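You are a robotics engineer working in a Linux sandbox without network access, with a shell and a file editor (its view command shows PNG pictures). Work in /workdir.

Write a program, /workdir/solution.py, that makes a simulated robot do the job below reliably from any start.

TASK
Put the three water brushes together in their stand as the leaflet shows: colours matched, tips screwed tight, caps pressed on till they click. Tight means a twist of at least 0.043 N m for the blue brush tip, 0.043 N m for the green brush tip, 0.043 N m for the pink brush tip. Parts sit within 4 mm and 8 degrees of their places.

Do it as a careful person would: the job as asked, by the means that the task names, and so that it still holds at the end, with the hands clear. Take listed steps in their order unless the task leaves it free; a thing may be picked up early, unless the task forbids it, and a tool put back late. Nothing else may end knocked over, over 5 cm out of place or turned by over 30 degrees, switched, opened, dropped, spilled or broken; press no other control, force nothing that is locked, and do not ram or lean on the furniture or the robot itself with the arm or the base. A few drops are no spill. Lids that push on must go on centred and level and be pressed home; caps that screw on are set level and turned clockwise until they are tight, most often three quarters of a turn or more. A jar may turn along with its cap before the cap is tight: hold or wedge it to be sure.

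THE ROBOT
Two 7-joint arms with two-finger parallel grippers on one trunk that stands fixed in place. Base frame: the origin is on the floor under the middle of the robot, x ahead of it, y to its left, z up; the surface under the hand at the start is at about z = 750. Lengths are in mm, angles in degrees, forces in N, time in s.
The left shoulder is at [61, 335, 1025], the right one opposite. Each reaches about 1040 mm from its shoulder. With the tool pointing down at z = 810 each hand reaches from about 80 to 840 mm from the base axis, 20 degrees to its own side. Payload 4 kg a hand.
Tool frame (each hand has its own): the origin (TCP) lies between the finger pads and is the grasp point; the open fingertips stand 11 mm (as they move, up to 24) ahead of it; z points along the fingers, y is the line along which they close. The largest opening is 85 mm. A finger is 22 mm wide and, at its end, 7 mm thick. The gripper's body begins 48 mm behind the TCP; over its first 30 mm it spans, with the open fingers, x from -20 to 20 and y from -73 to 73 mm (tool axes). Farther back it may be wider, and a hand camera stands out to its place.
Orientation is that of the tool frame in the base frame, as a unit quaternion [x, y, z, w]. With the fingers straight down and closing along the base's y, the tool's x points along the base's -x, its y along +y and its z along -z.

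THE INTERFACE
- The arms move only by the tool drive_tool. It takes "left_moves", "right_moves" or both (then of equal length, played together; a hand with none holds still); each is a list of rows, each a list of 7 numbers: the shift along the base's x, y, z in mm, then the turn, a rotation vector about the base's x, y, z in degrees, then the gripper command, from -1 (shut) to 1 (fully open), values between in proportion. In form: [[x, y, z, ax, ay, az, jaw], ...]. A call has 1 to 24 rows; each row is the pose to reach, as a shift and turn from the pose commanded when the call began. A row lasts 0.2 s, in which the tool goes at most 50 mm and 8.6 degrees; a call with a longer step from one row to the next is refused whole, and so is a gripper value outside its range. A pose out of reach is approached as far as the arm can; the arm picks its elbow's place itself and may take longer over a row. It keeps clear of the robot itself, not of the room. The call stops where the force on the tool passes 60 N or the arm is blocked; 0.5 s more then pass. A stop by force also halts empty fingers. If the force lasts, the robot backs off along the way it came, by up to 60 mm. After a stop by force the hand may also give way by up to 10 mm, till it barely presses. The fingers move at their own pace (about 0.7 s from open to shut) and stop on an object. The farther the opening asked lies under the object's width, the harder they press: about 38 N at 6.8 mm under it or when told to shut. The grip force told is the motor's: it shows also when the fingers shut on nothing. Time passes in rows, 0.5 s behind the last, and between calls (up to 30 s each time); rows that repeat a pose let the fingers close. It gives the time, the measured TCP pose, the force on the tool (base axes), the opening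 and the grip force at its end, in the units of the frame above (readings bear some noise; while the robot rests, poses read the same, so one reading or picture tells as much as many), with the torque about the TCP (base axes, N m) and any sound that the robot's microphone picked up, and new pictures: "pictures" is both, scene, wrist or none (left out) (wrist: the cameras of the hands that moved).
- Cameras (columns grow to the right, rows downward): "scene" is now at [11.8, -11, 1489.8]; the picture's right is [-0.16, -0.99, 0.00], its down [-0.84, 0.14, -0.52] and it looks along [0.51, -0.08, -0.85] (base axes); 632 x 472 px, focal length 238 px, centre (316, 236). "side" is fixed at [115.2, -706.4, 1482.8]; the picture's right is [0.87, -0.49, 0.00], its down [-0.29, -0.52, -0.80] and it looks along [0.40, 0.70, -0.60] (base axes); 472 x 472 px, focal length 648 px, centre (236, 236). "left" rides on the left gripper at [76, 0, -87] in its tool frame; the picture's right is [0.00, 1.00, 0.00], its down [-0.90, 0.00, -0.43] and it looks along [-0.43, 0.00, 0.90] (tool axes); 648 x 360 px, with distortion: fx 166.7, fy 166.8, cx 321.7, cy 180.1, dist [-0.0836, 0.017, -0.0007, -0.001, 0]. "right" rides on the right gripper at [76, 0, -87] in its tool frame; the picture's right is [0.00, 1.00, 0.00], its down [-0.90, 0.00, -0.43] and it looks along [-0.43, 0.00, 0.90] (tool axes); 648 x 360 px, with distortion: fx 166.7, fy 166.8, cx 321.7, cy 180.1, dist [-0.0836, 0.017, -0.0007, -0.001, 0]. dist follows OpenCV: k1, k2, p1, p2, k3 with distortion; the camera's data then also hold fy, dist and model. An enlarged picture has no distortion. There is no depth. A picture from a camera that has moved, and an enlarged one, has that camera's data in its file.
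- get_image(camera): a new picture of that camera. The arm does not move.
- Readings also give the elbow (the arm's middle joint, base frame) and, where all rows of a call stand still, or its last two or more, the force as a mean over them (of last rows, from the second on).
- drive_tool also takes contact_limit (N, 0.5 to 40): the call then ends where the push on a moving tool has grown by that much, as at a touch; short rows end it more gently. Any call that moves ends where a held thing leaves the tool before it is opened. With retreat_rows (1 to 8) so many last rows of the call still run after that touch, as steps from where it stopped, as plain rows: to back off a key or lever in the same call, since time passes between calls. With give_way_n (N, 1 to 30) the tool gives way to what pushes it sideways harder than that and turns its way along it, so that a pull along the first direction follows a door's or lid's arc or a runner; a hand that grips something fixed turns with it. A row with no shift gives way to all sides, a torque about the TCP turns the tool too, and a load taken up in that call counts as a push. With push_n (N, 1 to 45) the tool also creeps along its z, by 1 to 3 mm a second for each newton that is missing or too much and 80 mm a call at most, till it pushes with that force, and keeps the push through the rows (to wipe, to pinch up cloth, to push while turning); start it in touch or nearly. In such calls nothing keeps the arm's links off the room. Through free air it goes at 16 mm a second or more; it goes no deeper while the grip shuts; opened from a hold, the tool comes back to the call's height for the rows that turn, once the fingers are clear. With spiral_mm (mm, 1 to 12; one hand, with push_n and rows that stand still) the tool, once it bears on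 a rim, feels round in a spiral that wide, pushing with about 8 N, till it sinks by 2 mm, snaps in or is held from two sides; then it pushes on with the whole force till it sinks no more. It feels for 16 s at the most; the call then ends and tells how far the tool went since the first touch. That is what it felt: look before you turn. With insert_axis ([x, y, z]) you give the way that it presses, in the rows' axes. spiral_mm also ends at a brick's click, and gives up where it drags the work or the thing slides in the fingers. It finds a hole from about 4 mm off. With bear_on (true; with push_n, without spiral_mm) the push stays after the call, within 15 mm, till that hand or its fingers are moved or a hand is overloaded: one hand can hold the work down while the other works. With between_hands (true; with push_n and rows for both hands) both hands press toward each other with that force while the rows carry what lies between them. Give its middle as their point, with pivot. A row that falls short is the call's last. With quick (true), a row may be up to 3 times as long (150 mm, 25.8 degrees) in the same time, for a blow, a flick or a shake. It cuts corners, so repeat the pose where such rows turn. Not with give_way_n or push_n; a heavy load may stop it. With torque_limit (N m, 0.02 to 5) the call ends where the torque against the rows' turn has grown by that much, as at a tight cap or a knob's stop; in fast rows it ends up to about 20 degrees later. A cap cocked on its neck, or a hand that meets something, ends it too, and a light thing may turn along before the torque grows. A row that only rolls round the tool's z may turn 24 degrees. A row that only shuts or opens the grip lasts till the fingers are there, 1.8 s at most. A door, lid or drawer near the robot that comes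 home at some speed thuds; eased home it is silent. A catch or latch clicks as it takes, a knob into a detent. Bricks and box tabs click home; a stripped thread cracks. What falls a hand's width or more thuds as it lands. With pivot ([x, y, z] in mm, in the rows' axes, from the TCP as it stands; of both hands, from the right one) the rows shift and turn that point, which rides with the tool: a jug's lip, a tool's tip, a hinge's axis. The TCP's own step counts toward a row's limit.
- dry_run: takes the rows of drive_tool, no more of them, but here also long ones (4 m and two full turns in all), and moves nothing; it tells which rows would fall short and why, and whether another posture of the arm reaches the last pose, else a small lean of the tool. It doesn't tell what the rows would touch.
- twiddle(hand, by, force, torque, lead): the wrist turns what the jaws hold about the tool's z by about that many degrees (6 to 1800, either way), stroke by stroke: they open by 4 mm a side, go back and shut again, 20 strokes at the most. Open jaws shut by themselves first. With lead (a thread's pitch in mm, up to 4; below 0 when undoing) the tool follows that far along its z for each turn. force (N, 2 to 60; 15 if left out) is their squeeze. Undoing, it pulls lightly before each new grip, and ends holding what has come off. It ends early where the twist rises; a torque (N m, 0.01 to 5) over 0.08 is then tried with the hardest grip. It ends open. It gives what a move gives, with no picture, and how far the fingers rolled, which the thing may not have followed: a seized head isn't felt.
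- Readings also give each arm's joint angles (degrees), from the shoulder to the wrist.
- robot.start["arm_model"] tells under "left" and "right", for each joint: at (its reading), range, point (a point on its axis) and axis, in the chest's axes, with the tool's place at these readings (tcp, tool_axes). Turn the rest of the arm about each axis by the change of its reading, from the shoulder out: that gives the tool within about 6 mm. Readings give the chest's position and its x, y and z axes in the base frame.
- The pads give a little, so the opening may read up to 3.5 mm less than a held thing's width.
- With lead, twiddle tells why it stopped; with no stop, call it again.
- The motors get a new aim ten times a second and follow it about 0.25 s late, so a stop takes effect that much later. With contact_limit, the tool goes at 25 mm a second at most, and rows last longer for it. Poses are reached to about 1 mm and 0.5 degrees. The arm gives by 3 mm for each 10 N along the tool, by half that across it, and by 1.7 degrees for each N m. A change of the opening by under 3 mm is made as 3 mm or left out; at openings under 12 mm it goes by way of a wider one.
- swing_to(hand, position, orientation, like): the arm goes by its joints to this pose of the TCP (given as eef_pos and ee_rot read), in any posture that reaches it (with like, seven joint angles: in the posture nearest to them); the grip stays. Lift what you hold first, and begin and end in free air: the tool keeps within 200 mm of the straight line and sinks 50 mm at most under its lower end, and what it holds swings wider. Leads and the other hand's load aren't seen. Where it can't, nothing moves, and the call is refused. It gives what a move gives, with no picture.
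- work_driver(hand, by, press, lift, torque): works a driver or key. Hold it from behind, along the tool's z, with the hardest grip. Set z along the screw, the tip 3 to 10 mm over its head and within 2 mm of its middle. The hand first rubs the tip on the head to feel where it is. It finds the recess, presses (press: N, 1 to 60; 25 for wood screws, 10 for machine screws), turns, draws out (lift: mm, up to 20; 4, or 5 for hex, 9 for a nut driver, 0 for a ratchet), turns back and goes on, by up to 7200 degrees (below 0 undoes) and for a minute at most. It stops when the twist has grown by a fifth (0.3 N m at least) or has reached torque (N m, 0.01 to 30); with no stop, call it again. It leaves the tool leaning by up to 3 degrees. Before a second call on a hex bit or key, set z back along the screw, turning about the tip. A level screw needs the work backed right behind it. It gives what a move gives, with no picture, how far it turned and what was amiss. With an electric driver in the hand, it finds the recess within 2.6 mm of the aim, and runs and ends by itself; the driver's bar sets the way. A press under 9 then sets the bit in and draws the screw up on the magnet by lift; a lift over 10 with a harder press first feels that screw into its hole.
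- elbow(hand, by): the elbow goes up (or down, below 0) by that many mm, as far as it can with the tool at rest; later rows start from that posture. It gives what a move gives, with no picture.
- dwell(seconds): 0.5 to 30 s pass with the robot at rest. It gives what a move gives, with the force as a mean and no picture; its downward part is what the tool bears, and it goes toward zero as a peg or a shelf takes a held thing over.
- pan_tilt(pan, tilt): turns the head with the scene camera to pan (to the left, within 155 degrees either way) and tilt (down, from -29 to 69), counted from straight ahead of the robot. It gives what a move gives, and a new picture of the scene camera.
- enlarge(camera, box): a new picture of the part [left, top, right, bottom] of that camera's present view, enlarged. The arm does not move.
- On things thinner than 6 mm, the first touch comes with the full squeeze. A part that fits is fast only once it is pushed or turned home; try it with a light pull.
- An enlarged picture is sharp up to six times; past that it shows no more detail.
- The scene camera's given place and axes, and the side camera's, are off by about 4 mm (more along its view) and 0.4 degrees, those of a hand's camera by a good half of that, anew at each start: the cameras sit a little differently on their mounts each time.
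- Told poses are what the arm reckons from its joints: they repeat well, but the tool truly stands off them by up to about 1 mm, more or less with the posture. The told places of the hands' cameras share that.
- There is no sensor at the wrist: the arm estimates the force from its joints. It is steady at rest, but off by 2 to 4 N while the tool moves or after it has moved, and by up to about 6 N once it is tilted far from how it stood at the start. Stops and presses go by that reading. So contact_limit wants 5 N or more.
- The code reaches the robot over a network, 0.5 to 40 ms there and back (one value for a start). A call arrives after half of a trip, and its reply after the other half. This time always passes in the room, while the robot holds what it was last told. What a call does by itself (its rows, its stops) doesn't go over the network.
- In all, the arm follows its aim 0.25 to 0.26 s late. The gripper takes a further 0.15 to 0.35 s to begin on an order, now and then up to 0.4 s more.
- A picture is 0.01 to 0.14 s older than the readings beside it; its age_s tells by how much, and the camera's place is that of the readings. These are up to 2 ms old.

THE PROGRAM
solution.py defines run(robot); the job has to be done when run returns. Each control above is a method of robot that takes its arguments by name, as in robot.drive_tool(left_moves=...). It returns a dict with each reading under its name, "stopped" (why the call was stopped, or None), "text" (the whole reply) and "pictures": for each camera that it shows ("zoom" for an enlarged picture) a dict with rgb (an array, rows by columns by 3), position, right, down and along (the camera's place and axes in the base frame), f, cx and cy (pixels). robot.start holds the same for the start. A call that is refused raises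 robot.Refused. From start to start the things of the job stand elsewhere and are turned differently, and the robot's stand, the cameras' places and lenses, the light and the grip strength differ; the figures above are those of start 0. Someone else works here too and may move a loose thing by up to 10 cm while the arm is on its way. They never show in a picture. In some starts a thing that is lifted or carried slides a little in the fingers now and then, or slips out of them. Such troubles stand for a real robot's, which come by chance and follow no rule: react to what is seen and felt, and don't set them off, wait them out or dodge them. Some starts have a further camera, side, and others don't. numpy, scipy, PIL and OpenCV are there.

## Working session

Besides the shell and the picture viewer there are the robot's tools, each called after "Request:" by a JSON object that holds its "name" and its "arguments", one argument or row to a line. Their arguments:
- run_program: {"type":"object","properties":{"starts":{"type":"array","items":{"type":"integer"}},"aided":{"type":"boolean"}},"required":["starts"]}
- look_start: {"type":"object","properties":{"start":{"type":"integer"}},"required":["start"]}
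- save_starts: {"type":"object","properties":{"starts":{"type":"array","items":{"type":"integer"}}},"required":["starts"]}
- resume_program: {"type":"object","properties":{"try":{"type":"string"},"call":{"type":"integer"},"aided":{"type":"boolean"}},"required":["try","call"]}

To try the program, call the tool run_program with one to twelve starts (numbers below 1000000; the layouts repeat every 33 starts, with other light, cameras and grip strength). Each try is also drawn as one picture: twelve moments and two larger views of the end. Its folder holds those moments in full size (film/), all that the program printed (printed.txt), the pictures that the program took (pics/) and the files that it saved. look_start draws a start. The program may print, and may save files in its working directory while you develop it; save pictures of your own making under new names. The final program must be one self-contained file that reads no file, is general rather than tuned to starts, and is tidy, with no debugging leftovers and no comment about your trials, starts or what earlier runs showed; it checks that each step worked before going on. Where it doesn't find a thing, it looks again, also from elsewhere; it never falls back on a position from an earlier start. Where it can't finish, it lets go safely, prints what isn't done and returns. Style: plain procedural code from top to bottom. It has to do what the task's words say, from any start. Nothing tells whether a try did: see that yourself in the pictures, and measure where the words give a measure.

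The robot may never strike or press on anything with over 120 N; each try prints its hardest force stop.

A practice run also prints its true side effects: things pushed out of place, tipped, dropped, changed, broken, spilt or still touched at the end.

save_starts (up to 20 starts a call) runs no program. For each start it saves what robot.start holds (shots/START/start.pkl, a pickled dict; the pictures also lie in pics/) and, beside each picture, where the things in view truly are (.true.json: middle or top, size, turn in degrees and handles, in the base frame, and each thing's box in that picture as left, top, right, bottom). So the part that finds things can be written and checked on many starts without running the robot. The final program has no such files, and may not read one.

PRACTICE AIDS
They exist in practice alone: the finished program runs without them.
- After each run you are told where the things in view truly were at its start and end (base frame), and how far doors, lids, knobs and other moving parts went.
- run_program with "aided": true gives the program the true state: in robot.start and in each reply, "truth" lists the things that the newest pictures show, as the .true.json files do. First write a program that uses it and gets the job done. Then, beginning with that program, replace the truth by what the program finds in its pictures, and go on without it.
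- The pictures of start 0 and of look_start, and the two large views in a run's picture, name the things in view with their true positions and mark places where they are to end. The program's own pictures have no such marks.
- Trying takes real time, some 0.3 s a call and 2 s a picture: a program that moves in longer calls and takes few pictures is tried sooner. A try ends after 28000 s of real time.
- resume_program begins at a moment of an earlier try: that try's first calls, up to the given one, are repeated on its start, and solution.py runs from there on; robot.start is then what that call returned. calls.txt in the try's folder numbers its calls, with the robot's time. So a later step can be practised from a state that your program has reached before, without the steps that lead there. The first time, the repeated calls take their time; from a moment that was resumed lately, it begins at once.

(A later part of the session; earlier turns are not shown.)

Request:
{"name": "run_program", "arguments": {
  "starts": [11,13,16,17,18,19],
  "aided": true
}}

```text
start 11: the program ran to its end; ended at 686 s after 411 calls; force stops 0; side effects: none; picture: runs/026_start11/film.png
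truly, at the start (base frame, mm): water brush stand middle [704.0, 50.0, 780.0], turned -50.0 degrees; blue brush barrel middle [601.0, -42.0, 770.0], turned 135.0 degrees; green brush barrel middle [636.0, -7.0, 770.0], turned 135.0 degrees; pink brush barrel middle [565.0, -77.0, 770.0], turned 135.0 degrees; blue brush tip middle [745.0, 105.0, 769.0], turned -36.0 degrees; water brush cap middle [828.0, -41.0, 771.0], turned -27.0 degrees; green brush tip middle [373.0, 36.0, 755.0], turned -114.0 degrees; water brush cap middle [713.0, -59.0, 771.0], turned 178.0 degrees; pink brush tip middle [434.0, 17.0, 768.0], turned 131.0 degrees; water brush cap middle [517.0, 35.0, 771.0], turned -149.0 degrees; water brush drawing board middle [718.0, 81.0, 762.0], turned -45.0 degrees
truly, at the end (base frame, mm): water brush stand middle [703.0, 50.0, 780.0], turned -50.0 degrees; blue brush barrel middle [661.0, 99.0, 818.0], turned 40.0 degrees; green brush barrel middle [703.0, 50.0, 818.0], turned 40.0 degrees; pink brush barrel middle [745.0, 0.0, 818.0], turned 40.0 degrees; blue brush tip middle [661.0, 99.0, 879.0], turned -109.0 degrees; water brush cap middle [828.0, -41.0, 771.0], turned -27.0 degrees; green brush tip middle [703.0, 50.0, 885.0], turned -123.0 degrees; water brush cap middle [661.0, 99.0, 884.0], turned 154.0 degrees; pink brush tip middle [745.0, 0.0, 886.0], turned -79.0 degrees; water brush cap middle [517.0, 35.0, 771.0], turned -149.0 degrees
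The barrel of the green brush: the left hand did not get where it should: stopped in row 7 (left hand): the force on the tool changed by as much as was asked; the commanded pose now lies on the row's line, as far along as the tool got.
The barrel of the green brush: the right hand did not get where it should: out of reach.
The tip of the pink brush: no hand can get over the pink brush.
The tip of the green brush: the fingers missed the green tip.
The tip of the green brush: no hand can get over the green brush.
The tip of the pink brush: no hand can get over the pink brush.
The tip of the green brush: no hand can get over the green brush.
The tip of the green brush: no hand can get over the green brush.
The tip of the pink brush: no hand can get over the pink brush.
The tip of the pink brush: no hand can get over the pink brush.
The tip of the green brush: no hand can get over the green brush.
The tip of the green brush: no hand can get over the green brush.
The tip of the pink brush: no hand can get over the pink brush.
The tip of the pink brush: no hand can get over the pink brush.
The tip of the green brush: no hand can get over the green brush.
The tip of the green brush: no hand can get over the green brush.
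The tip of the pink brush: no hand can get over the pink brush.
The tip of the pink brush: no hand can get over the pink brush.
Not done: tip of the green brush, tip of the pink brush, cap of the green brush, cap of the pink brush.
robot time 686, cpu 71, calls 411

start 13: the program ran to its end; ended at 971 s after 484 calls; force stops 0; side effects: none; picture: runs/026_start13/film.png
truly, at the start (base frame, mm): water brush stand middle [436.0, 7.0, 780.0], turned 100.0 degrees; blue brush barrel middle [295.0, -5.0, 770.0], turned 90.0 degrees; green brush barrel middle [345.0, -5.0, 770.0], turned 90.0 degrees; pink brush barrel middle [245.0, -5.0, 770.0], turned 90.0 degrees; blue brush tip middle [491.0, 243.0, 756.0], turned 172.0 degrees; water brush cap middle [272.0, -111.0, 771.0], turned 146.0 degrees; green brush tip middle [298.0, 66.0, 768.0], turned -180.0 degrees; water brush cap middle [468.0, -231.0, 771.0], turned -155.0 degrees; pink brush tip middle [350.0, -98.0, 768.0], turned 85.0 degrees; water brush cap middle [462.0, -168.0, 771.0], turned -155.0 degrees; leaflet middle [622.0, 0.0, 895.0], turned -90.0 degrees; water brush drawing board middle [465.0, 0.0, 762.0], turned -90.0 degrees
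truly, at the end (base frame, mm): water brush stand middle [436.0, 7.0, 780.0], turned 100.0 degrees; blue brush barrel middle [447.0, -57.0, 818.0], turned 9.0 degrees; green brush barrel middle [436.0, 7.0, 818.0], turned -82.0 degrees; pink brush barrel middle [425.0, 71.0, 818.0], turned -81.0 degrees; blue brush tip middle [447.0, -57.0, 879.0], turned 57.0 degrees; water brush cap middle [447.0, -57.0, 884.0], turned -141.0 degrees; green brush tip middle [436.0, 7.0, 881.0], turned -67.0 degrees; water brush cap middle [425.0, 71.0, 884.0], turned -50.0 degrees; pink brush tip middle [425.0, 71.0, 883.0], turned -38.0 degrees; water brush cap middle [436.0, 7.0, 884.0], turned -161.0 degrees
All three brushes are together.
robot time 971, cpu 69, calls 481

start 16: the program ran to its end; ended at 916 s after 453 calls; force stops 0; side effects: none; picture: runs/026_start16/film.png
truly, at the start (base frame, mm): water brush stand middle [470.0, 150.0, 780.0], turned -90.0 degrees; blue brush barrel middle [345.0, 146.0, 770.0], turned 89.0 degrees; green brush barrel middle [395.0, 146.0, 770.0], turned 89.0 degrees; pink brush barrel middle [295.0, 146.0, 770.0], turned 89.0 degrees; blue brush tip middle [383.0, 262.0, 769.0], turned -9.0 degrees; water brush cap middle [438.0, 12.0, 771.0], turned -78.0 degrees; green brush tip middle [405.0, 307.0, 767.0], turned 150.0 degrees; water brush cap middle [372.0, 26.0, 771.0], turned -31.0 degrees; pink brush tip middle [448.0, 297.0, 767.0], turned -90.0 degrees; water brush cap middle [513.0, 19.0, 771.0], turned 59.0 degrees; leaflet middle [672.0, 150.0, 895.0], turned -90.0 degrees; water brush drawing board middle [515.0, 150.0, 762.0], turned -90.0 degrees
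truly, at the end (base frame, mm): water brush stand middle [470.0, 150.0, 780.0], turned -90.0 degrees; blue brush barrel middle [470.0, 215.0, 818.0], turned -91.0 degrees; green brush barrel middle [470.0, 150.0, 818.0], turned -90.0 degrees; pink brush barrel middle [470.0, 85.0, 818.0], turned 88.0 degrees; blue brush tip middle [470.0, 215.0, 879.0], turned 91.0 degrees; water brush cap middle [470.0, 215.0, 884.0], turned -5.0 degrees; green brush tip middle [470.0, 150.0, 881.0], turned 71.0 degrees; water brush cap middle [470.0, 85.0, 884.0], turned -136.0 degrees; pink brush tip middle [470.0, 85.0, 883.0], turned -69.0 degrees; water brush cap middle [470.0, 150.0, 884.0], turned 91.0 degrees
All three brushes are together.
robot time 916, cpu 67, calls 453

start 17: the program ran to its end; ended at 1082 s after 540 calls; force stops 0; side effects: none; picture: runs/026_start17/film.png
truly, at the start (base frame, mm): water brush stand middle [470.0, 50.0, 780.0], turned -90.0 degrees; blue brush barrel middle [345.0, 46.0, 770.0], turned 89.0 degrees; green brush barrel middle [395.0, 46.0, 770.0], turned 89.0 degrees; pink brush barrel middle [295.0, 46.0, 770.0], turned 89.0 degrees; blue brush tip middle [298.0, 278.0, 769.0], turned -151.0 degrees; water brush cap middle [342.0, 182.0, 771.0], turned -55.0 degrees; green brush tip middle [294.0, 150.0, 767.0], turned 115.0 degrees; water brush cap middle [487.0, -160.0, 771.0], turned -32.0 degrees; pink brush tip middle [507.0, 246.0, 767.0], turned 179.0 degrees; water brush cap middle [521.0, -206.0, 759.0], turned -84.0 degrees; leaflet middle [672.0, 50.0, 895.0], turned -90.0 degrees; water brush drawing board middle [515.0, 50.0, 762.0], turned -90.0 degrees
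truly, at the end (base frame, mm): water brush stand middle [470.0, 50.0, 780.0], turned -90.0 degrees; blue brush barrel middle [470.0, 116.0, 818.0], turned -92.0 degrees; green brush barrel middle [470.0, 50.0, 818.0], turned 90.0 degrees; pink brush barrel middle [470.0, -15.0, 818.0], turned 89.0 degrees; blue brush tip middle [470.0, 116.0, 879.0], turned 131.0 degrees; water brush cap middle [470.0, 50.0, 884.0], turned 11.0 degrees; green brush tip middle [470.0, 50.0, 881.0], turned 157.0 degrees; water brush cap middle [470.0, 116.0, 884.0], turned 179.0 degrees; pink brush tip middle [470.0, -15.0, 883.0], turned 58.0 degrees; water brush cap middle [470.0, -15.0, 884.0], turned -52.0 degrees
The barrel of the blue brush: the blue barrel is not where it was seen.
All three brushes are together.
robot time 1082, cpu 111, calls 533

start 18: the program ran to its end; ended at 880 s after 449 calls; force stops 0; side effects: none; picture: runs/026_start18/film.png
truly, at the start (base frame, mm): water brush stand middle [520.0, 50.0, 780.0], turned -90.0 degrees; blue brush barrel middle [395.0, 46.0, 770.0], turned 89.0 degrees; green brush barrel middle [445.0, 46.0, 770.0], turned 89.0 degrees; pink brush barrel middle [345.0, 46.0, 770.0], turned 89.0 degrees; blue brush tip middle [431.0, 292.0, 761.0], turned 127.0 degrees; water brush cap middle [452.0, -116.0, 771.0], turned 57.0 degrees; green brush tip middle [596.0, 212.0, 767.0], turned -31.0 degrees; water brush cap middle [583.0, 47.0, 771.0], turned 143.0 degrees; pink brush tip middle [461.0, 204.0, 767.0], turned -157.0 degrees; water brush cap middle [547.0, -135.0, 771.0], turned -108.0 degrees; water brush drawing board middle [565.0, 50.0, 762.0], turned -90.0 degrees; leaflet middle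 [722.0, 50.0, 895.0], turned -90.0 degrees
truly, at the end (base frame, mm): water brush stand middle [520.0, 50.0, 780.0], turned -90.0 degrees; blue brush barrel middle [520.0, 115.0, 818.0], turned -91.0 degrees; green brush barrel middle [520.0, 50.0, 818.0], turned -91.0 degrees; pink brush barrel middle [520.0, -15.0, 818.0], turned 86.0 degrees; blue brush tip middle [520.0, 115.0, 879.0], turned 98.0 degrees; water brush cap middle [520.0, 115.0, 884.0], turned 75.0 degrees; green brush tip middle [520.0, 50.0, 881.0], turned 127.0 degrees; water brush cap middle [520.0, 50.0, 884.0], turned 105.0 degrees; pink brush tip middle [520.0, -15.0, 883.0], turned 72.0 degrees; water brush cap middle [520.0, -15.0, 884.0], turned -151.0 degrees
All three brushes are together.
robot time 880, cpu 59, calls 447

start 19: the program ran to its end; ended at 894 s after 429 calls; force stops 0; side effects: none; picture: runs/026_start19/film.png
truly, at the start (base frame, mm): water brush stand middle [476.0, -66.0, 780.0], turned 172.0 degrees; blue brush barrel middle [445.0, 45.0, 770.0], turned 84.0 degrees; green brush barrel middle [495.0, 45.0, 770.0], turned 84.0 degrees; pink brush barrel middle [395.0, 45.0, 770.0], turned 84.0 degrees; blue brush tip middle [534.0, 326.0, 756.0], turned -70.0 degrees; water brush cap middle [440.0, -219.0, 759.0], turned 91.0 degrees; green brush tip middle [495.0, 208.0, 767.0], turned 160.0 degrees; water brush cap middle [466.0, -161.0, 771.0], turned -151.0 degrees; pink brush tip middle [537.0, 261.0, 767.0], turned -9.0 degrees; water brush cap middle [639.0, -210.0, 759.0], turned 68.0 degrees; water brush drawing board middle [615.0, 50.0, 762.0], turned -90.0 degrees; leaflet middle [772.0, 50.0, 895.0], turned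 -90.0 degrees
truly, at the end (base frame, mm): water brush stand middle [476.0, -66.0, 780.0], turned 172.0 degrees; blue brush barrel middle [541.0, -75.0, 818.0], turned -99.0 degrees; green brush barrel middle [476.0, -66.0, 818.0], turned -99.0 degrees; pink brush barrel middle [412.0, -57.0, 818.0], turned -100.0 degrees; blue brush tip middle [541.0, -75.0, 879.0], turned 65.0 degrees; water brush cap middle [476.0, -66.0, 884.0], turned 120.0 degrees; green brush tip middle [476.0, -66.0, 881.0], turned 49.0 degrees; water brush cap middle [412.0, -57.0, 884.0], turned -7.0 degrees; pink brush tip middle [412.0, -57.0, 883.0], turned 80.0 degrees; water brush cap middle [541.0, -75.0, 884.0], turned -132.0 degrees
All three brushes are together.
robot time 894, cpu 69, calls 429
```

```bash
cd /workdir && grep -v "watch m\|twiddle\|SETBACK\|second look\|check " runs/026_start11/log.txt | sed 's/the force on the tool.*got/touch/' | cut -c1-170 | head -90
```

```text
  12.0 c18    find stand True ('0.53', 'err[-1.7  1.4  0. ] tilt 0/0')
  18.8 c24    find stand True ('0.82', 'err[-0.5  1.   0.3] tilt 0/0')
  18.8 c24   survey missing [] board z 762.3 err[-0.5  1.   0.2] tilt 0/0
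  42.8 c27   examine cap 0.68 err[-0.3  1.2  1.9] tilt 90/90
  42.8 c27   plan cap right t30 r0 f1 s32 b8.0 o13 130
  49.1 c32   examine cap 0.78 err[0.2 0.2 0.7] tilt 86/90
  49.1 c32   plan cap right t0 r-8 f1 s24 b3.0 o13 148
  55.2 c37   examine blue tip 0.85 err[-0.5  0.6  0.8] tilt 87/91
  55.2 c37   plan blue tip NONE
  55.2 c37   plan blue tip left t-15 r-5 f1 s12 b3.5 o4 152
  65.7 c43    revised t-15 r-5 f1 s12 b4.0 o4
  74.3 c49   taken blue tip w 12.9 f 15.8 [-15.   -0.   19.7] [9.7 0.  2.6]
  80.3 c53      drive_tool  stopped in row 12 (left hand): touch  [657.0, -135.1, 811.6] [2.6, 0.7, 2.1] 12.9
  85.7 c55   laid aside
  88.1 c58   examine green barrel 0.68 err[ 1.2 -0.4 -4.7] tilt 91/90
  88.1 c58   plan green barrel NONE
  88.1 c58   plan green barrel left t-15 r0 f1 s40 b2.5 o13 133
  93.1 c62    revised t-15 r0 f1 s60 b3.0 o13
  95.1 c64      drive_tool  stopped in row 7 (left hand): touch  [643.8, -13.7, 803.8] [0.0, 1.2, 4.3] 29.1
  97.3 c64   PRINT The barrel of the green brush: the left hand did not get where it should: stopped in row 7 (left hand): touch.
 103.6 c69   examine green barrel 0.82 err[-0.2  0.8  0.7] tilt 90/90
 103.6 c69   plan green barrel right t20 r0 f1 s60 b6.0 o13 148
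 128.3 c76    revised t20 r0 f1 s60 b4.5 o13
 132.1 c78   PRINT The barrel of the green brush: the right hand did not get where it should: out of reach.
 138.1 c83   examine blue barrel 0.62 err[-12.8  16.6  -0.5] tilt 90/90
 138.1 c83   plan blue barrel right t30 r0 f1 s75 b5.0 o8 129
 142.8 c87    revised t30 r0 f1 s75 b4.0 o13
 152.6 c94   taken blue barrel w 16.0 f 18.9 [-58.   -0.   59.6] [ 8.7  0.  -5. ]
 176.3 c111  set on blue
 176.3 c113  DONE barrel blue
 181.5 c118  examine pink barrel 0.75 err[ 1.1 -1.2  0.1] tilt 92/90
 181.5 c118  plan pink barrel right t20 r0 f1 s60 b5.0 o13 96
 189.1 c124   revised t30 r0 f1 s60 b5.0 o13
 197.7 c130  taken pink barrel w 16.0 f 19.1 [-46.5   0.   51.3] [ 8.7 -0.  -5. ]
 220.0 c147  set on pink
 220.0 c149  DONE barrel pink
 226.7 c154  examine green barrel 0.81 err[ 1.1 -1.   0.5] tilt 92/90
 226.7 c154  plan green barrel right t10 r0 f1 s75 b5.0 o13 147
 235.4 c160   revised t10 r0 f1 s75 b4.5 o13
 244.0 c166  taken green barrel w 16.0 f 19.5 [-73.8   0.   34.6] [ 9.8 -0.  -1.7]
 268.2 c183  set on green
 268.2 c185  DONE barrel green
 275.3 c190  examine blue tip 0.79 err[ 0.5 -0.4 -0.8] tilt 87/91
 275.3 c190  plan blue tip right t30 r0 f1 s12 b4.0 o13 105
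 282.6 c196   revised t30 r0 f1 s9 b4.0 o13
 291.3 c202  taken blue tip w 12.9 f 20.5 [-0.9  0.  26.7] [ 8.7 -0.  -5. ]
 304.5 c215     drive_tool  stopped in row 8 (right hand): touch  [649.2, 81.0, 877.3] [0.3, 2.7, -0.1] 12.9
 309.4 c219  set on blue
 441.9 c237  DONE tip blue
 446.7 c242  examine pink tip 0.78 err[-0.3  0.3  0.9] tilt 98/101
 446.7 c242  plan pink tip right t30 r0 f1 s9 b5.0 o13 102
 463.6 c250   revised t30 r0 f1 s7 b6.0 o13
 472.9 c256  taken pink tip w 12.9 f 20.6 [-0.5 -0.  24.6] [ 8.7 -0.  -5. ]
 485.8 c269     drive_tool  stopped in row 8 (right hand): touch  [743.8, -21.1, 876.2] [-1.1, -0.6, -0.3] 12.9
 491.1 c273  set on pink
 491.1 c273  PRINT The tip of the pink brush: no hand can get over the pink brush.
 497.8 c278  examine green tip 0.82 err[-1.  -0.8 -2.3] tilt 107/102
 497.8 c278  plan green tip NONE
 497.8 c278  plan green tip left t-15 r23 f1 s-4 b2.5 o8 161
 514.5 c285   revised t-15 r17 f1 s-4 b2.5 o13
 521.9 c290  PRINT The tip of the green brush: the fingers missed the green tip.
 529.2 c296  examine green tip 0.77 err[-0.1  0.2  0.2] tilt 92/91
 529.2 c296  plan green tip NONE
 529.2 c296  plan green tip NONE
 529.2 c296  plan push green tip ('left', array([-32.3,  44.5,  -0. ]), array([  0.,   0., -10.]))
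 549.6 c308  searched [356.7  58.2 757. ] 77.5 missing []
 552.8 c311  examine green tip 0.82 err[-0.5 -0.1  0.4] tilt 102/91
 552.8 c311  plan green tip left t30 r0 f1 s9 b3.0 o13 126
 562.2 c315   revised t40 r0 f1 s7 b4.5 o4
 572.0 c322  taken green tip w 12.9 f 22.2 [ 2.1 -0.  25.6] [ 7.7  0.  -6.4]
 586.1 c333     drive_tool  stopped in row 8 (left hand): touch  [688.2, 36.6, 878.8] [2.6, 3.1, 1.2] 12.3
 591.5 c337  set on green
 591.5 c337  PRINT The tip of the green brush: no hand can get over the green brush.
 595.0 c339  PRINT The tip of the pink brush: no hand can get over the pink brush.
 596.5 c340  PRINT The tip of the green brush: no hand can get over the green brush.
 598.0 c341  PRINT The tip of the green brush: no hand can get over the green brush.
 599.6 c342  PRINT The tip of the pink brush: no hand can get over the pink brush.
 601.1 c343  PRINT The tip of the pink brush: no hand can get over the pink brush.
 602.7 c344  PRINT The tip of the green brush: no hand can get over the green brush.
 604.2 c345  PRINT The tip of the green brush: no hand can get over the green brush.
 605.8 c346  PRINT The tip of the pink brush: no hand can get over the pink brush.
 607.3 c347  PRINT The tip of the pink brush: no hand can get over the pink brush.
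 608.9 c348  PRINT The tip of the green brush: no hand can get over the green brush.
 610.4 c349  PRINT The tip of the green brush: no hand can get over the green brush.
 611.9 c350  PRINT The tip of the pink brush: no hand can get over the pink brush.
 613.5 c351  PRINT The tip of the pink brush: no hand can get over the pink brush.
 619.7 c357  examine cap 0.77 err[0.2 0.1 1. ] tilt 85/90
 619.7 c357  plan cap left t20 r-8 f-1 s24 b4.5 o13 127
 630.9 c363   revised t20 r-8 f-1 s16 b4.5 o13
 639.6 c369  taken cap w 18.5 f 19.7 [10.9  0.  27.5] [-9.4  0.  -3.4]
```

```bash
cd /workdir; wc -l dev/src/*; cat dev/src/10_head.py dev/src/15_things.py dev/src/20_arms.py
```

```text
   117 dev/src/10_head.py
   156 dev/src/15_things.py
   166 dev/src/20_arms.py
   183 dev/src/30_move.py
   317 dev/src/40_see.py
   198 dev/src/50_find.py
   235 dev/src/60_survey.py
   261 dev/src/70_plan.py
   315 dev/src/80_work.py
   128 dev/src/90_main.py
  2076 total
"""Puts three water brushes together in their stand: barrels, then tips, then caps.

Lengths are in mm, angles in degrees, places in the base frame unless a name says otherwise.
A part's own frame has its origin in its lower end and its z toward its upper end.
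"""
import collections
import contextlib
import functools
import itertools

import cv2
import numpy as np
from scipy.spatial import ConvexHull
from scipy.spatial.transform import Rotation

HANDS = ("left", "right")
OTHER = {"left": "right", "right": "left"}
SIDE = {"left": 1, "right": -1}
KINDS = ("barrel", "tip", "cap")
COLOURS = ("blue", "green", "pink")
EX, EY, UP = np.eye(3)

# The gripper.
FULL_OPENING = 85.2
FINGER_END = 24.4
HAND_CAMERA = np.array([76.0, 0.0, -87.0])


class Setback(Exception):
    """A step did not work; the message says what was seen or felt."""


# ---------------------------------------------------------------- geometry

def unit(v):
    v = np.asarray(v, float)
    return v / np.linalg.norm(v, axis=-1, keepdims=True)


def norm(v):
    return np.linalg.norm(v, axis=-1)


def heading(degrees):
    a = np.radians(degrees)
    return np.stack([np.cos(a), np.sin(a), 0.0 * a], -1)


def bearing(v):
    return np.degrees(np.arctan2(v[..., 1], v[..., 0]))


def combinations(*choices):
    """One array for each list of choices; together they hold every combination."""
    return np.array(list(itertools.product(*choices)), float).T


def angle_between(a, b):
    return np.degrees(np.arccos(np.clip(np.sum(unit(a) * unit(b), -1), -1, 1)))


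def turn(axis, degrees):
    """Rotation matrices about one axis."""
    x, y, z = unit(axis)
    k = np.array([[0, -z, y], [z, 0, -x], [-y, x, 0]])
    a = np.radians(np.asarray(degrees, float))[..., None, None]
    return np.eye(3) + np.sin(a) * k + (1 - np.cos(a)) * (k @ k)


def rotvec(R):
    return Rotation.from_matrix(R).as_rotvec(degrees=True)


def from_rotvec(v):
    return Rotation.from_rotvec(v, degrees=True).as_matrix()


def frame(z, x):
    """Axes with the given z, and x as near to the given one as can be."""
    z = unit(z)
    x = unit(x - z * np.sum(x * z, -1, keepdims=True))
    return np.stack([x, np.cross(z, x), z], -1)


def upright(axis):
    """The least rotation that makes this axis point up."""
    k = np.cross(axis, UP)
    return turn(k, angle_between(axis, UP)) if norm(k) > 1e-9 else np.eye(3)


def box(p, R, half):
    return {"p": np.asarray(p, float), "R": R, "half": np.asarray(half, float)}


def rod(p, R, radius, low, high):
    """A cylinder round the z of frame (p, R), from height low to height high."""
    return box(p + R[:, 2] * (low + high) / 2, R, [radius, (high - low) / 2])


def distance(points, solid):
    """Signed distance of points from a box or a rod."""
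    d = np.abs((points - solid["p"]) @ solid["R"])
    if len(solid["half"]) == 2:
        d = np.stack([np.hypot(d[..., 0], d[..., 1]), d[..., 2]], -1)
    d = d - solid["half"]
    return norm(np.maximum(d, 0)) + np.minimum(d.max(-1), 0)


def clearance(centres, radii, solids):
    """Least gap between each set of balls and the solids; gaps over 80 mm count as 80."""
    gap = np.full(centres.shape[:-2], 80.0)
    if centres.size:
        low, high = centres.reshape(-1, 3).min(0), centres.reshape(-1, 3).max(0)
        for solid in solids:
            if norm(np.clip(solid["p"], low, high) - solid["p"]) < norm(solid["half"]) + np.max(radii) + 80:
                gap = np.minimum(gap, (distance(centres, solid) - radii).min(-1))
    return gap


# ---------------------------------------------------------------- the things of the set
# The board's frame lies in the middle of its front edge, with x toward the leaflet.
# The stand's frame lies in its middle socket's mouth, with x away from the dots and y toward blue.
# SEATS are the heights over a barrel's lower end at which parts rest before they are screwed or pressed.

BOARD_WIDTH, BOARD_DEPTH, BOARD_THICKNESS = 460.0, 520.0, 12.0
TABLE_HEIGHT, TABLE_RIM = 750.0, 30.0
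PEGS = [(x, y, radius) for x in (75.0, 145.0, 215.0) for y, radius in ((200.0, 3.5), (-200.0, 6.5))]
PEG_HEIGHT = 12.0
LEAFLET_FOOT, LEAFLET_WIDTH, LEAFLET_LENGTH, LEAFLET_LEAN = 320.0, 420.0, 324.0, 35.0
STAND_HALF = np.array([36.0, 105.0, 18.0])
SOCKETS = {"blue": 65 * EY, "green": 0 * EY, "pink": -65 * EY}
DOT_OFFSET, SOCKET_DEPTH = -23 * EX, 30.0
LENGTHS = {"barrel": 99.0, "cap": 61.0, "blue": 39.0, "green": 43.0, "pink": 46.0}
SEATS = {"barrel": 0.0, "tip": 95.0, "cap": 87.0}
THREAD_TRAVEL = 3.0
TUFTS = {"blue": 1.6, "green": 2.3, "pink": 2.9}
BODY_MIDDLES = {"barrel": 42.0, "tip": 12.5, "cap": 30.5}
WIDTHS = {"barrel": 16.0, "tip": 13.0, "cap": 18.8}


def length(part):
    return LENGTHS[part["colour"] if part["kind"] == "tip" else part["kind"]]


def middle(part):
    return part["p"] + part["R"][:, 2] * length(part) / 2


def piece(points, paint):
    """A convex piece of a thing; the paint says how its outline is told from what lies behind."""
    hull = ConvexHull(points)
    centre = points.mean(0)
    return {"points": points[hull.vertices], "planes": np.unique(hull.equations.round(5), axis=0), "paint": paint,
            "centre": centre, "reach": norm(points - centre).max()}


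def lathe(profile, paint, at=(0, 0, 0)):
    """A round piece from (height, radius) pairs."""
    ring = heading(np.arange(0, 360, 12))
    return piece(np.concatenate([radius * ring + height * UP for height, radius in profile]) + at, paint)


def corners(low, high):
    return np.array([[x, y, z] for x in (low[0], high[0]) for y in (low[1], high[1]) for z in (low[2], high[2])], float)


def block(low, high, paint, rounding=0.0):
    ball = unit([[x, y, z] for x in range(-2, 3) for y in range(-2, 3) for z in range(-2, 3) if 2 in np.abs([x, y, z])])
    inner = corners(np.add(low, rounding), np.subtract(high, rounding))
    return piece((inner[:, None] + rounding * ball).reshape(-1, 3), paint)


@functools.cache
def shape(kind, colour):
    """The pieces of a thing, in its own frame."""
    if kind == "barrel":
        return [block([-8, -8, 0], [8, 8, 84], colour, 2.5), lathe([(84, 6.7), (90.4, 6.7), (91.2, 6.0)], "white"),
                lathe([(91.2, 3.85), (96.7, 3.85), (99.2, 2.8)], "white")]
    if kind == "tip":
        end, tuft = LENGTHS[colour], TUFTS[colour]
        return [lathe([(0, 6.5), (16, 6.5), (28, tuft + 0.7)], colour),
                lathe([(28, 0.9 * tuft), (28 + 0.25 * (end - 28), tuft), (end - 0.5, 0.25)], "white")]
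    if kind == "cap":
        return [lathe([(0, 9.4), (5, 9.4)], "white"), lathe([(5, 9.0), (55, 9.0)], "clear"),
                lathe([(55, 9.0), (58.5, 9.0), (61, 7.0)], "white")]
    if kind == "stand":
        dots = [lathe([(0, 8), (0.1, 8)], name, SOCKETS[name] + DOT_OFFSET) for name in COLOURS]
        return dots + [block(STAND_HALF * [-1, -1, -2], STAND_HALF * [1, 1, 0], "brown")]
    if kind == "board":
        sheet = corners([0, -LEAFLET_WIDTH / 2, 0], [4, LEAFLET_WIDTH / 2, LEAFLET_LENGTH]) @ turn(EY, LEAFLET_LEAN).T
        pegs = [lathe([(0, radius), (PEG_HEIGHT, radius)], "brown", (x, y, 0)) for x, y, radius in PEGS]
        return [block([0, -BOARD_WIDTH / 2, -BOARD_THICKNESS], [BOARD_DEPTH, BOARD_WIDTH / 2, 0], "wood"),
                piece(sheet + LEAFLET_FOOT * EX, None)] + pegs
    y, end = FULL_OPENING / 2 + 0.3, finger_end(FULL_OPENING)
    arc = np.radians(np.arange(0, 91, 15))
    rim = np.c_[6 + 5 * np.cos(arc), 0 * arc, end - 5 + 5 * np.sin(arc)]
    pad = np.concatenate([rim, rim * [-1, 1, 1], [[11, 0, end - 37.5], [-11, 0, end - 37.5]]])
    pad = np.concatenate([pad + y * EY, pad + (y + 1.5) * EY])
    return [piece(pad, "dark"), piece(pad * [1, -1, 1], "dark")]


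def thing(kind, p, R, colour=None, state="loose", brush=None):
    """A part's state is loose, held, set (on a brush, named by its colour) or done."""
    return {"kind": kind, "colour": colour, "p": np.asarray(p, float), "R": R, "state": state, "brush": brush}


def in_stand(job, brush=None):
    return [part for part in job["parts"] if part["brush"] and brush in (None, part["brush"])]


def placed(job, kind, brush):
    return next((part for part in in_stand(job, brush) if part["kind"] == kind), None)


def loose(job):
    return [part for part in job["parts"] if part["state"] == "loose"]


def all_but(job, parts):
    return [part for part in job["parts"] if not any(part is other for other in parts)]


def upper_end(part):
    return part["p"] + part["R"][:, 2] * length(part)


def name_of(part):
    return " ".join(word for word in (part["colour"], part["kind"]) if word)


def part_solids(part):
    p, R = part["p"], part["R"]
    if part["kind"] == "barrel":
        return [box(p + 42 * R[:, 2], R, [8, 8, 42]), rod(p, R, 6.5, 84, 91), rod(p, R, 4, 91, 99)]
    if part["kind"] == "tip":
        return [rod(p, R, 6.5, 0, 19), rod(p, R, 5, 19, 28), rod(p, R, 2.5, 28, length(part))]
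    return [rod(p, R, 9.3, 0, length(part))]


def leaflet_solid(job):
    """The leaflet and the easel behind it."""
    board = job["board"]
    R = board["R"] @ turn(EY, LEAFLET_LEAN)
    half = np.array([75, LEAFLET_WIDTH / 2 + 3, LEAFLET_LENGTH / 2 + 3])
    return box(board["p"] + LEAFLET_FOOT * board["R"][:, 0] + R @ [half[0] - 4, 0, half[2]], R, half)


def floor_solids(job):
    """The table and the board, on which things lie."""
    solids = [box([0, 0, job["table_z"] - 500], np.eye(3), [3000, 3000, 500])]
    board = job["board"]
    if board is not None:
        half = np.array([BOARD_DEPTH, BOARD_WIDTH, BOARD_THICKNESS]) / 2
        solids.append(box(board["p"] + board["R"] @ (half * [1, 0, -1]), board["R"], half))
    return solids


def standing_solids(job, without=None):
    """All that stands or lies on the table and the board, but for what is held and the part named."""
    board, stand, solids = job["board"], job["stand"], []
    if board is not None:
        solids += [rod(board["p"] + board["R"] @ [x, y, 0], board["R"], radius, 0, PEG_HEIGHT) for x, y, radius in PEGS]
        solids.append(leaflet_solid(job))
    if stand is not None:
        solids.append(box(stand["p"] - STAND_HALF[2] * UP, stand["R"], STAND_HALF))
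    for part in job["parts"]:
        if part is not without and part["state"] != "held":
            solids += part_solids(part)
    return solids


def room_solids(job, without=None):
    return floor_solids(job) + standing_solids(job, without)


# ---------------------------------------------------------------- the arms' kinematics

def learn_arm(start, hand):
    """The arm's joints and tool as they stand with all joint angles at zero."""
    model = start["arm_model"][hand]
    points = np.array(list(model["point"]) + [model["tcp"]], float)
    axes = np.array(model["axis"], float)
    tool = np.array(model["tool_axes"], float).T
    for i in range(7):
        R = turn(axes[i], -model["at"][i])
        points[i + 1:] = (points[i + 1:] - points[i]) @ R.T + points[i]
        axes[i + 1:] = axes[i + 1:] @ R.T
        tool = R @ tool
    return {"points": points + start["chest position"], "axes": np.round(axes), "tool": np.round(tool),
            "range": np.array(model["range"], float)}


def chain(arm, q):
    """For rows of joint angles: the joints' places (the last is the TCP), their axes, the tool's axes."""
    q = np.atleast_2d(q)
    R = np.broadcast_to(np.eye(3), (len(q), 3, 3))
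    places, axes = [np.broadcast_to(arm["points"][0], (len(q), 3))], []
    for i in range(7):
        axes.append(R @ arm["axes"][i])
        R = R @ turn(arm["axes"][i], q[:, i])
        places.append(places[-1] + R @ (arm["points"][i + 1] - arm["points"][i]))
    return np.stack(places, 1), np.stack(axes, 1), R @ arm["tool"]


def follow(arm, q, p, R, steps=5):
    """Moves postures by the least joint motion till the tool is at (p, R); also tells which get there."""
    q = np.array(np.atleast_2d(q), float)
    for _ in range(steps):
        places, axes, tool = chain(arm, q)
        miss = np.c_[(p - places[:, 7]) / 300, np.radians(rotvec(R @ tool.transpose(0, 2, 1)))]
        J = np.concatenate([np.cross(axes, places[:, 7:] - places[:, :7]) / 300, axes], 2)
        step = J @ np.linalg.solve(J.transpose(0, 2, 1) @ J + 1e-4 * np.eye(6), miss[..., None])
        q += np.degrees(np.clip(step[..., 0], -0.4, 0.4))
    return q, (norm(miss) < 0.004) & (joint_room(arm, q) > 2)


def joint_room(arm, q):
    """Degrees that the joint nearest to its end has left."""
    return np.minimum(q - arm["range"][:, 0], arm["range"][:, 1] - q).min(-1)


def postures(arm, p, R, swivels=(-55, -35, -17, 0, 17, 35, 55)):
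    """Elbow-up postures for many tool poses: (which pose, joint angles)."""
    p, R = np.reshape(p, (-1, 3)), np.reshape(R, (-1, 3, 3))
    heights = arm["points"][[1, 3, 5, 7], 2]
    upper, fore, hand = np.diff(heights)
    wrist = p - hand * R[:, :, 2] - np.r_[arm["points"][0, :2], heights[0]]
    which = np.repeat(np.flatnonzero((norm(wrist) < upper + fore - 4) & (norm(wrist) > 250)), len(swivels))
    swivel = np.radians(np.resize(swivels, len(which)))[:, None]
    wrist, span = wrist[which], norm(wrist[which])[:, None]
    axes = frame(wrist, UP + 0.01 * EX)
    along = (upper ** 2 - fore ** 2 + span ** 2) / (2 * span)
    out = np.cos(swivel) * axes[:, :, 0] + np.sin(swivel) * axes[:, :, 1]
    elbow = along * axes[:, :, 2] + np.sqrt(upper ** 2 - along ** 2) * out
    found = []
    for shoulder in (1, -1):
        q1, q2 = bearing(shoulder * elbow), shoulder * angle_between(elbow, UP)
        R2 = turn(UP, q1) @ turn(EY, q2)
        forearm = np.einsum("nji,nj->ni", R2, wrist - elbow)
        q3, q4 = bearing(forearm), angle_between(forearm, UP)
        rest = (R2 @ turn(UP, q3) @ turn(EY, q4)).transpose(0, 2, 1) @ R[which] @ arm["tool"].T
        for bend in (1, -1):
            q5, q6 = bearing(bend * rest[:, :, 2]), bend * angle_between(rest[:, :, 2], UP)
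            q7 = bearing(bend * rest[:, 2] * [-1, 1, 1])
            found.append(np.c_[q1, q2, q3, q4, q5, q6, q7] * arm["axes"].sum(1))
    which, q = np.tile(which, 4), np.concatenate(found)
    keep = joint_room(arm, q) > 4
    if not keep.any():
        return which[keep], q[keep]
    which = which[keep]
    q, reached = follow(arm, q[keep], p[which], R[which], 4)
    return which[reached], q[reached]


def awkwardness(arm, q):
    """Cost of postures near a joint's end, with a straight wrist or elbow, or with the elbow swung low."""
    q = np.atleast_2d(q)
    return (4 * np.maximum(22 - joint_room(arm, q), 0) + 3 * np.maximum(25 - np.abs(q[:, 5]), 0)
            + 2 * np.maximum(35 - q[:, 3], 0) + 0.5 * np.maximum(np.abs(q[:, 1]) - 55, 0)
            + 1.5 * np.maximum(12 - np.abs(q[:, 1]), 0) + 0.15 * np.abs(q[:, 0]) + 0.1 * np.abs(q[:, 4]))


def joint_travel(q0, q1):
    d = np.abs(q1 - q0) * [1.3, 1.3, 1.2, 1.2, 1.0, 1.0, 0.8]
    return 0.6 * d.max(-1) + 0.4 * norm(d)


# ---------------------------------------------------------------- the robot's outline

def finger_end(opening):
    """How far the fingertips stand ahead of the TCP."""
    return FINGER_END - 57 + np.sqrt(57 ** 2 - (opening / 2 - 6.4) ** 2)


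def hand_balls(opening, fine=False):
    """Balls (x, y, z, radius; tool frame) that cover the hand; fine ones follow the fingers closely."""
    y, z = opening / 2, finger_end(opening)
    if fine:
        finger = [(x, y + 3.5, z - back, 3.5) for x in (-8, -3, 3, 8) for back in (3.2, 8, 14, 20, 27, 34)]
        finger += [(x, y + out, z - 0.2, 0.2) for x in (-10.8, -4, 4, 10.8) for out in (0.2, 6.8)]
        finger += [(x, y + 9.5 + 0.3 * back, z - 9.5 - back, 3.5) for x in (-4.5, 4.5) for back in (0, 5, 10, 16, 22)]
        finger += [(x, y + out, z - back, 9) for x in (-5, 5) for out, back in ((8, 42), (18, 42), (27, 47))]
        finger += [(x, y + 7 + share * (6 - y), z - 44 - 57 * share, 7) for x in (-10, 0, 10) for share in (0.15, 0.3, 0.45)]
        finger += [(x, 0.6 * y + 37, z - 64, 12) for x in (-3, 3)] + [(x, 14, -62, 15) for x in (-6, 6)]
    else:
        finger = [(0, y + 4, z - 10, 13), (0, y + 7, z - 27, 14), (0, y + 19, z - 47, 19), (0, 0.6 * y + 35, z - 66, 18),
                  (0, 0.7 * y + 9, z - 60, 19), (0, 16, -68, 25)]
    finger = np.array(finger + [(0, 0.25 * y + 50, z - 90, 16), (0, 22, -85, 24), (58, 28, -151, 28)], float)
    body = [(0, 0, -back, 42) for back in (122, 150, 185, 220, 255)]
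    body += [(-42, 0, -92, 19), (-42, 0, -110, 19), (80, 0, -97, 22), (52, 0, -113, 13), (58, 0, -151, 28)]
    return np.concatenate([finger, finger * [1, -1, 1, 1], body])


def arm_balls(arm, q, tool_balls):
    """Centres and radii of balls that cover the arm and what is fixed to its tool."""
    places, _, R = chain(arm, q)
    links = [places[:, 1] + t * (places[:, 3] - places[:, 1]) for t in np.linspace(0.3, 1, 5)]
    links += [places[:, 3] + t * (places[:, 5] - places[:, 3]) for t in np.linspace(0.2, 1, 5)]
    tool = places[:, 7:] + tool_balls[:, :3] @ R.transpose(0, 2, 1)
    return np.concatenate([np.stack(links, 1), tool], 1), np.r_[[56] * 5, [50] * 4, 58, tool_balls[:, 3]]


def ball_gap(centres, radii, other_centres, other_radii):
    """Least gap between each set of balls and one other set."""
    square = (centres ** 2).sum(-1)[..., None] + (other_centres ** 2).sum(-1) - 2 * centres @ other_centres.T
    return (np.sqrt(np.maximum(square, 0)) - radii[:, None] - other_radii).min((-1, -2))


def trunk_solids(job):
    """The mast, the head and the arms' feet."""
    solids = [rod(np.array([-40.0, 0, 0]), np.eye(3), 45, 700, 1450), rod(np.zeros(3), np.eye(3), 110, 1420, 1580)]
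    for hand in HANDS:
        shoulder = job["arm"][hand]["points"][1]
        solids.append(rod(shoulder, np.eye(3), 55, -300, 50))
    return solids


def tool_balls(job, hand):
    """The hand as it is now, with what it holds."""
    balls = hand_balls(job["now"][hand + "_width"])
    part = job["held"].get(hand)
    if part is not None:
        heights = np.linspace(6, length(part) - 6, 5)[:, None]
        balls = np.r_[balls, np.c_[part["grip_p"] + heights * part["grip_R"][:, 2], np.full(5, 11.0)]]
    return balls


def free_room(job, hand, q, balls, alone=False):
    """Least gap of postures to the room, the trunk and the other arm (if alone, as that stands when parked)."""
    other = OTHER[hand]
    other_q = job["parked"][other] if alone else joints(job, other)
    other_centres, other_radii = arm_balls(job["arm"][other], other_q, tool_balls(job, other))
    centres, radii = arm_balls(job["arm"][hand], q, balls)
    gap = np.minimum(clearance(centres[:, 9:], radii[9:], room_solids(job)),
                     clearance(centres[:, 4:], radii[4:], trunk_solids(job)) - 15)
    gap = np.minimum(gap, (centres[:, :9, 2] - radii[:9]).min(1) - job["table_z"] - 60)
    if job["board"] is not None:
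        gap = np.minimum(gap, clearance(centres[:, :9], radii[:9], [leaflet_solid(job)]))
    return np.minimum(gap, ball_gap(centres, radii, other_centres[0], other_radii) - 20)
```

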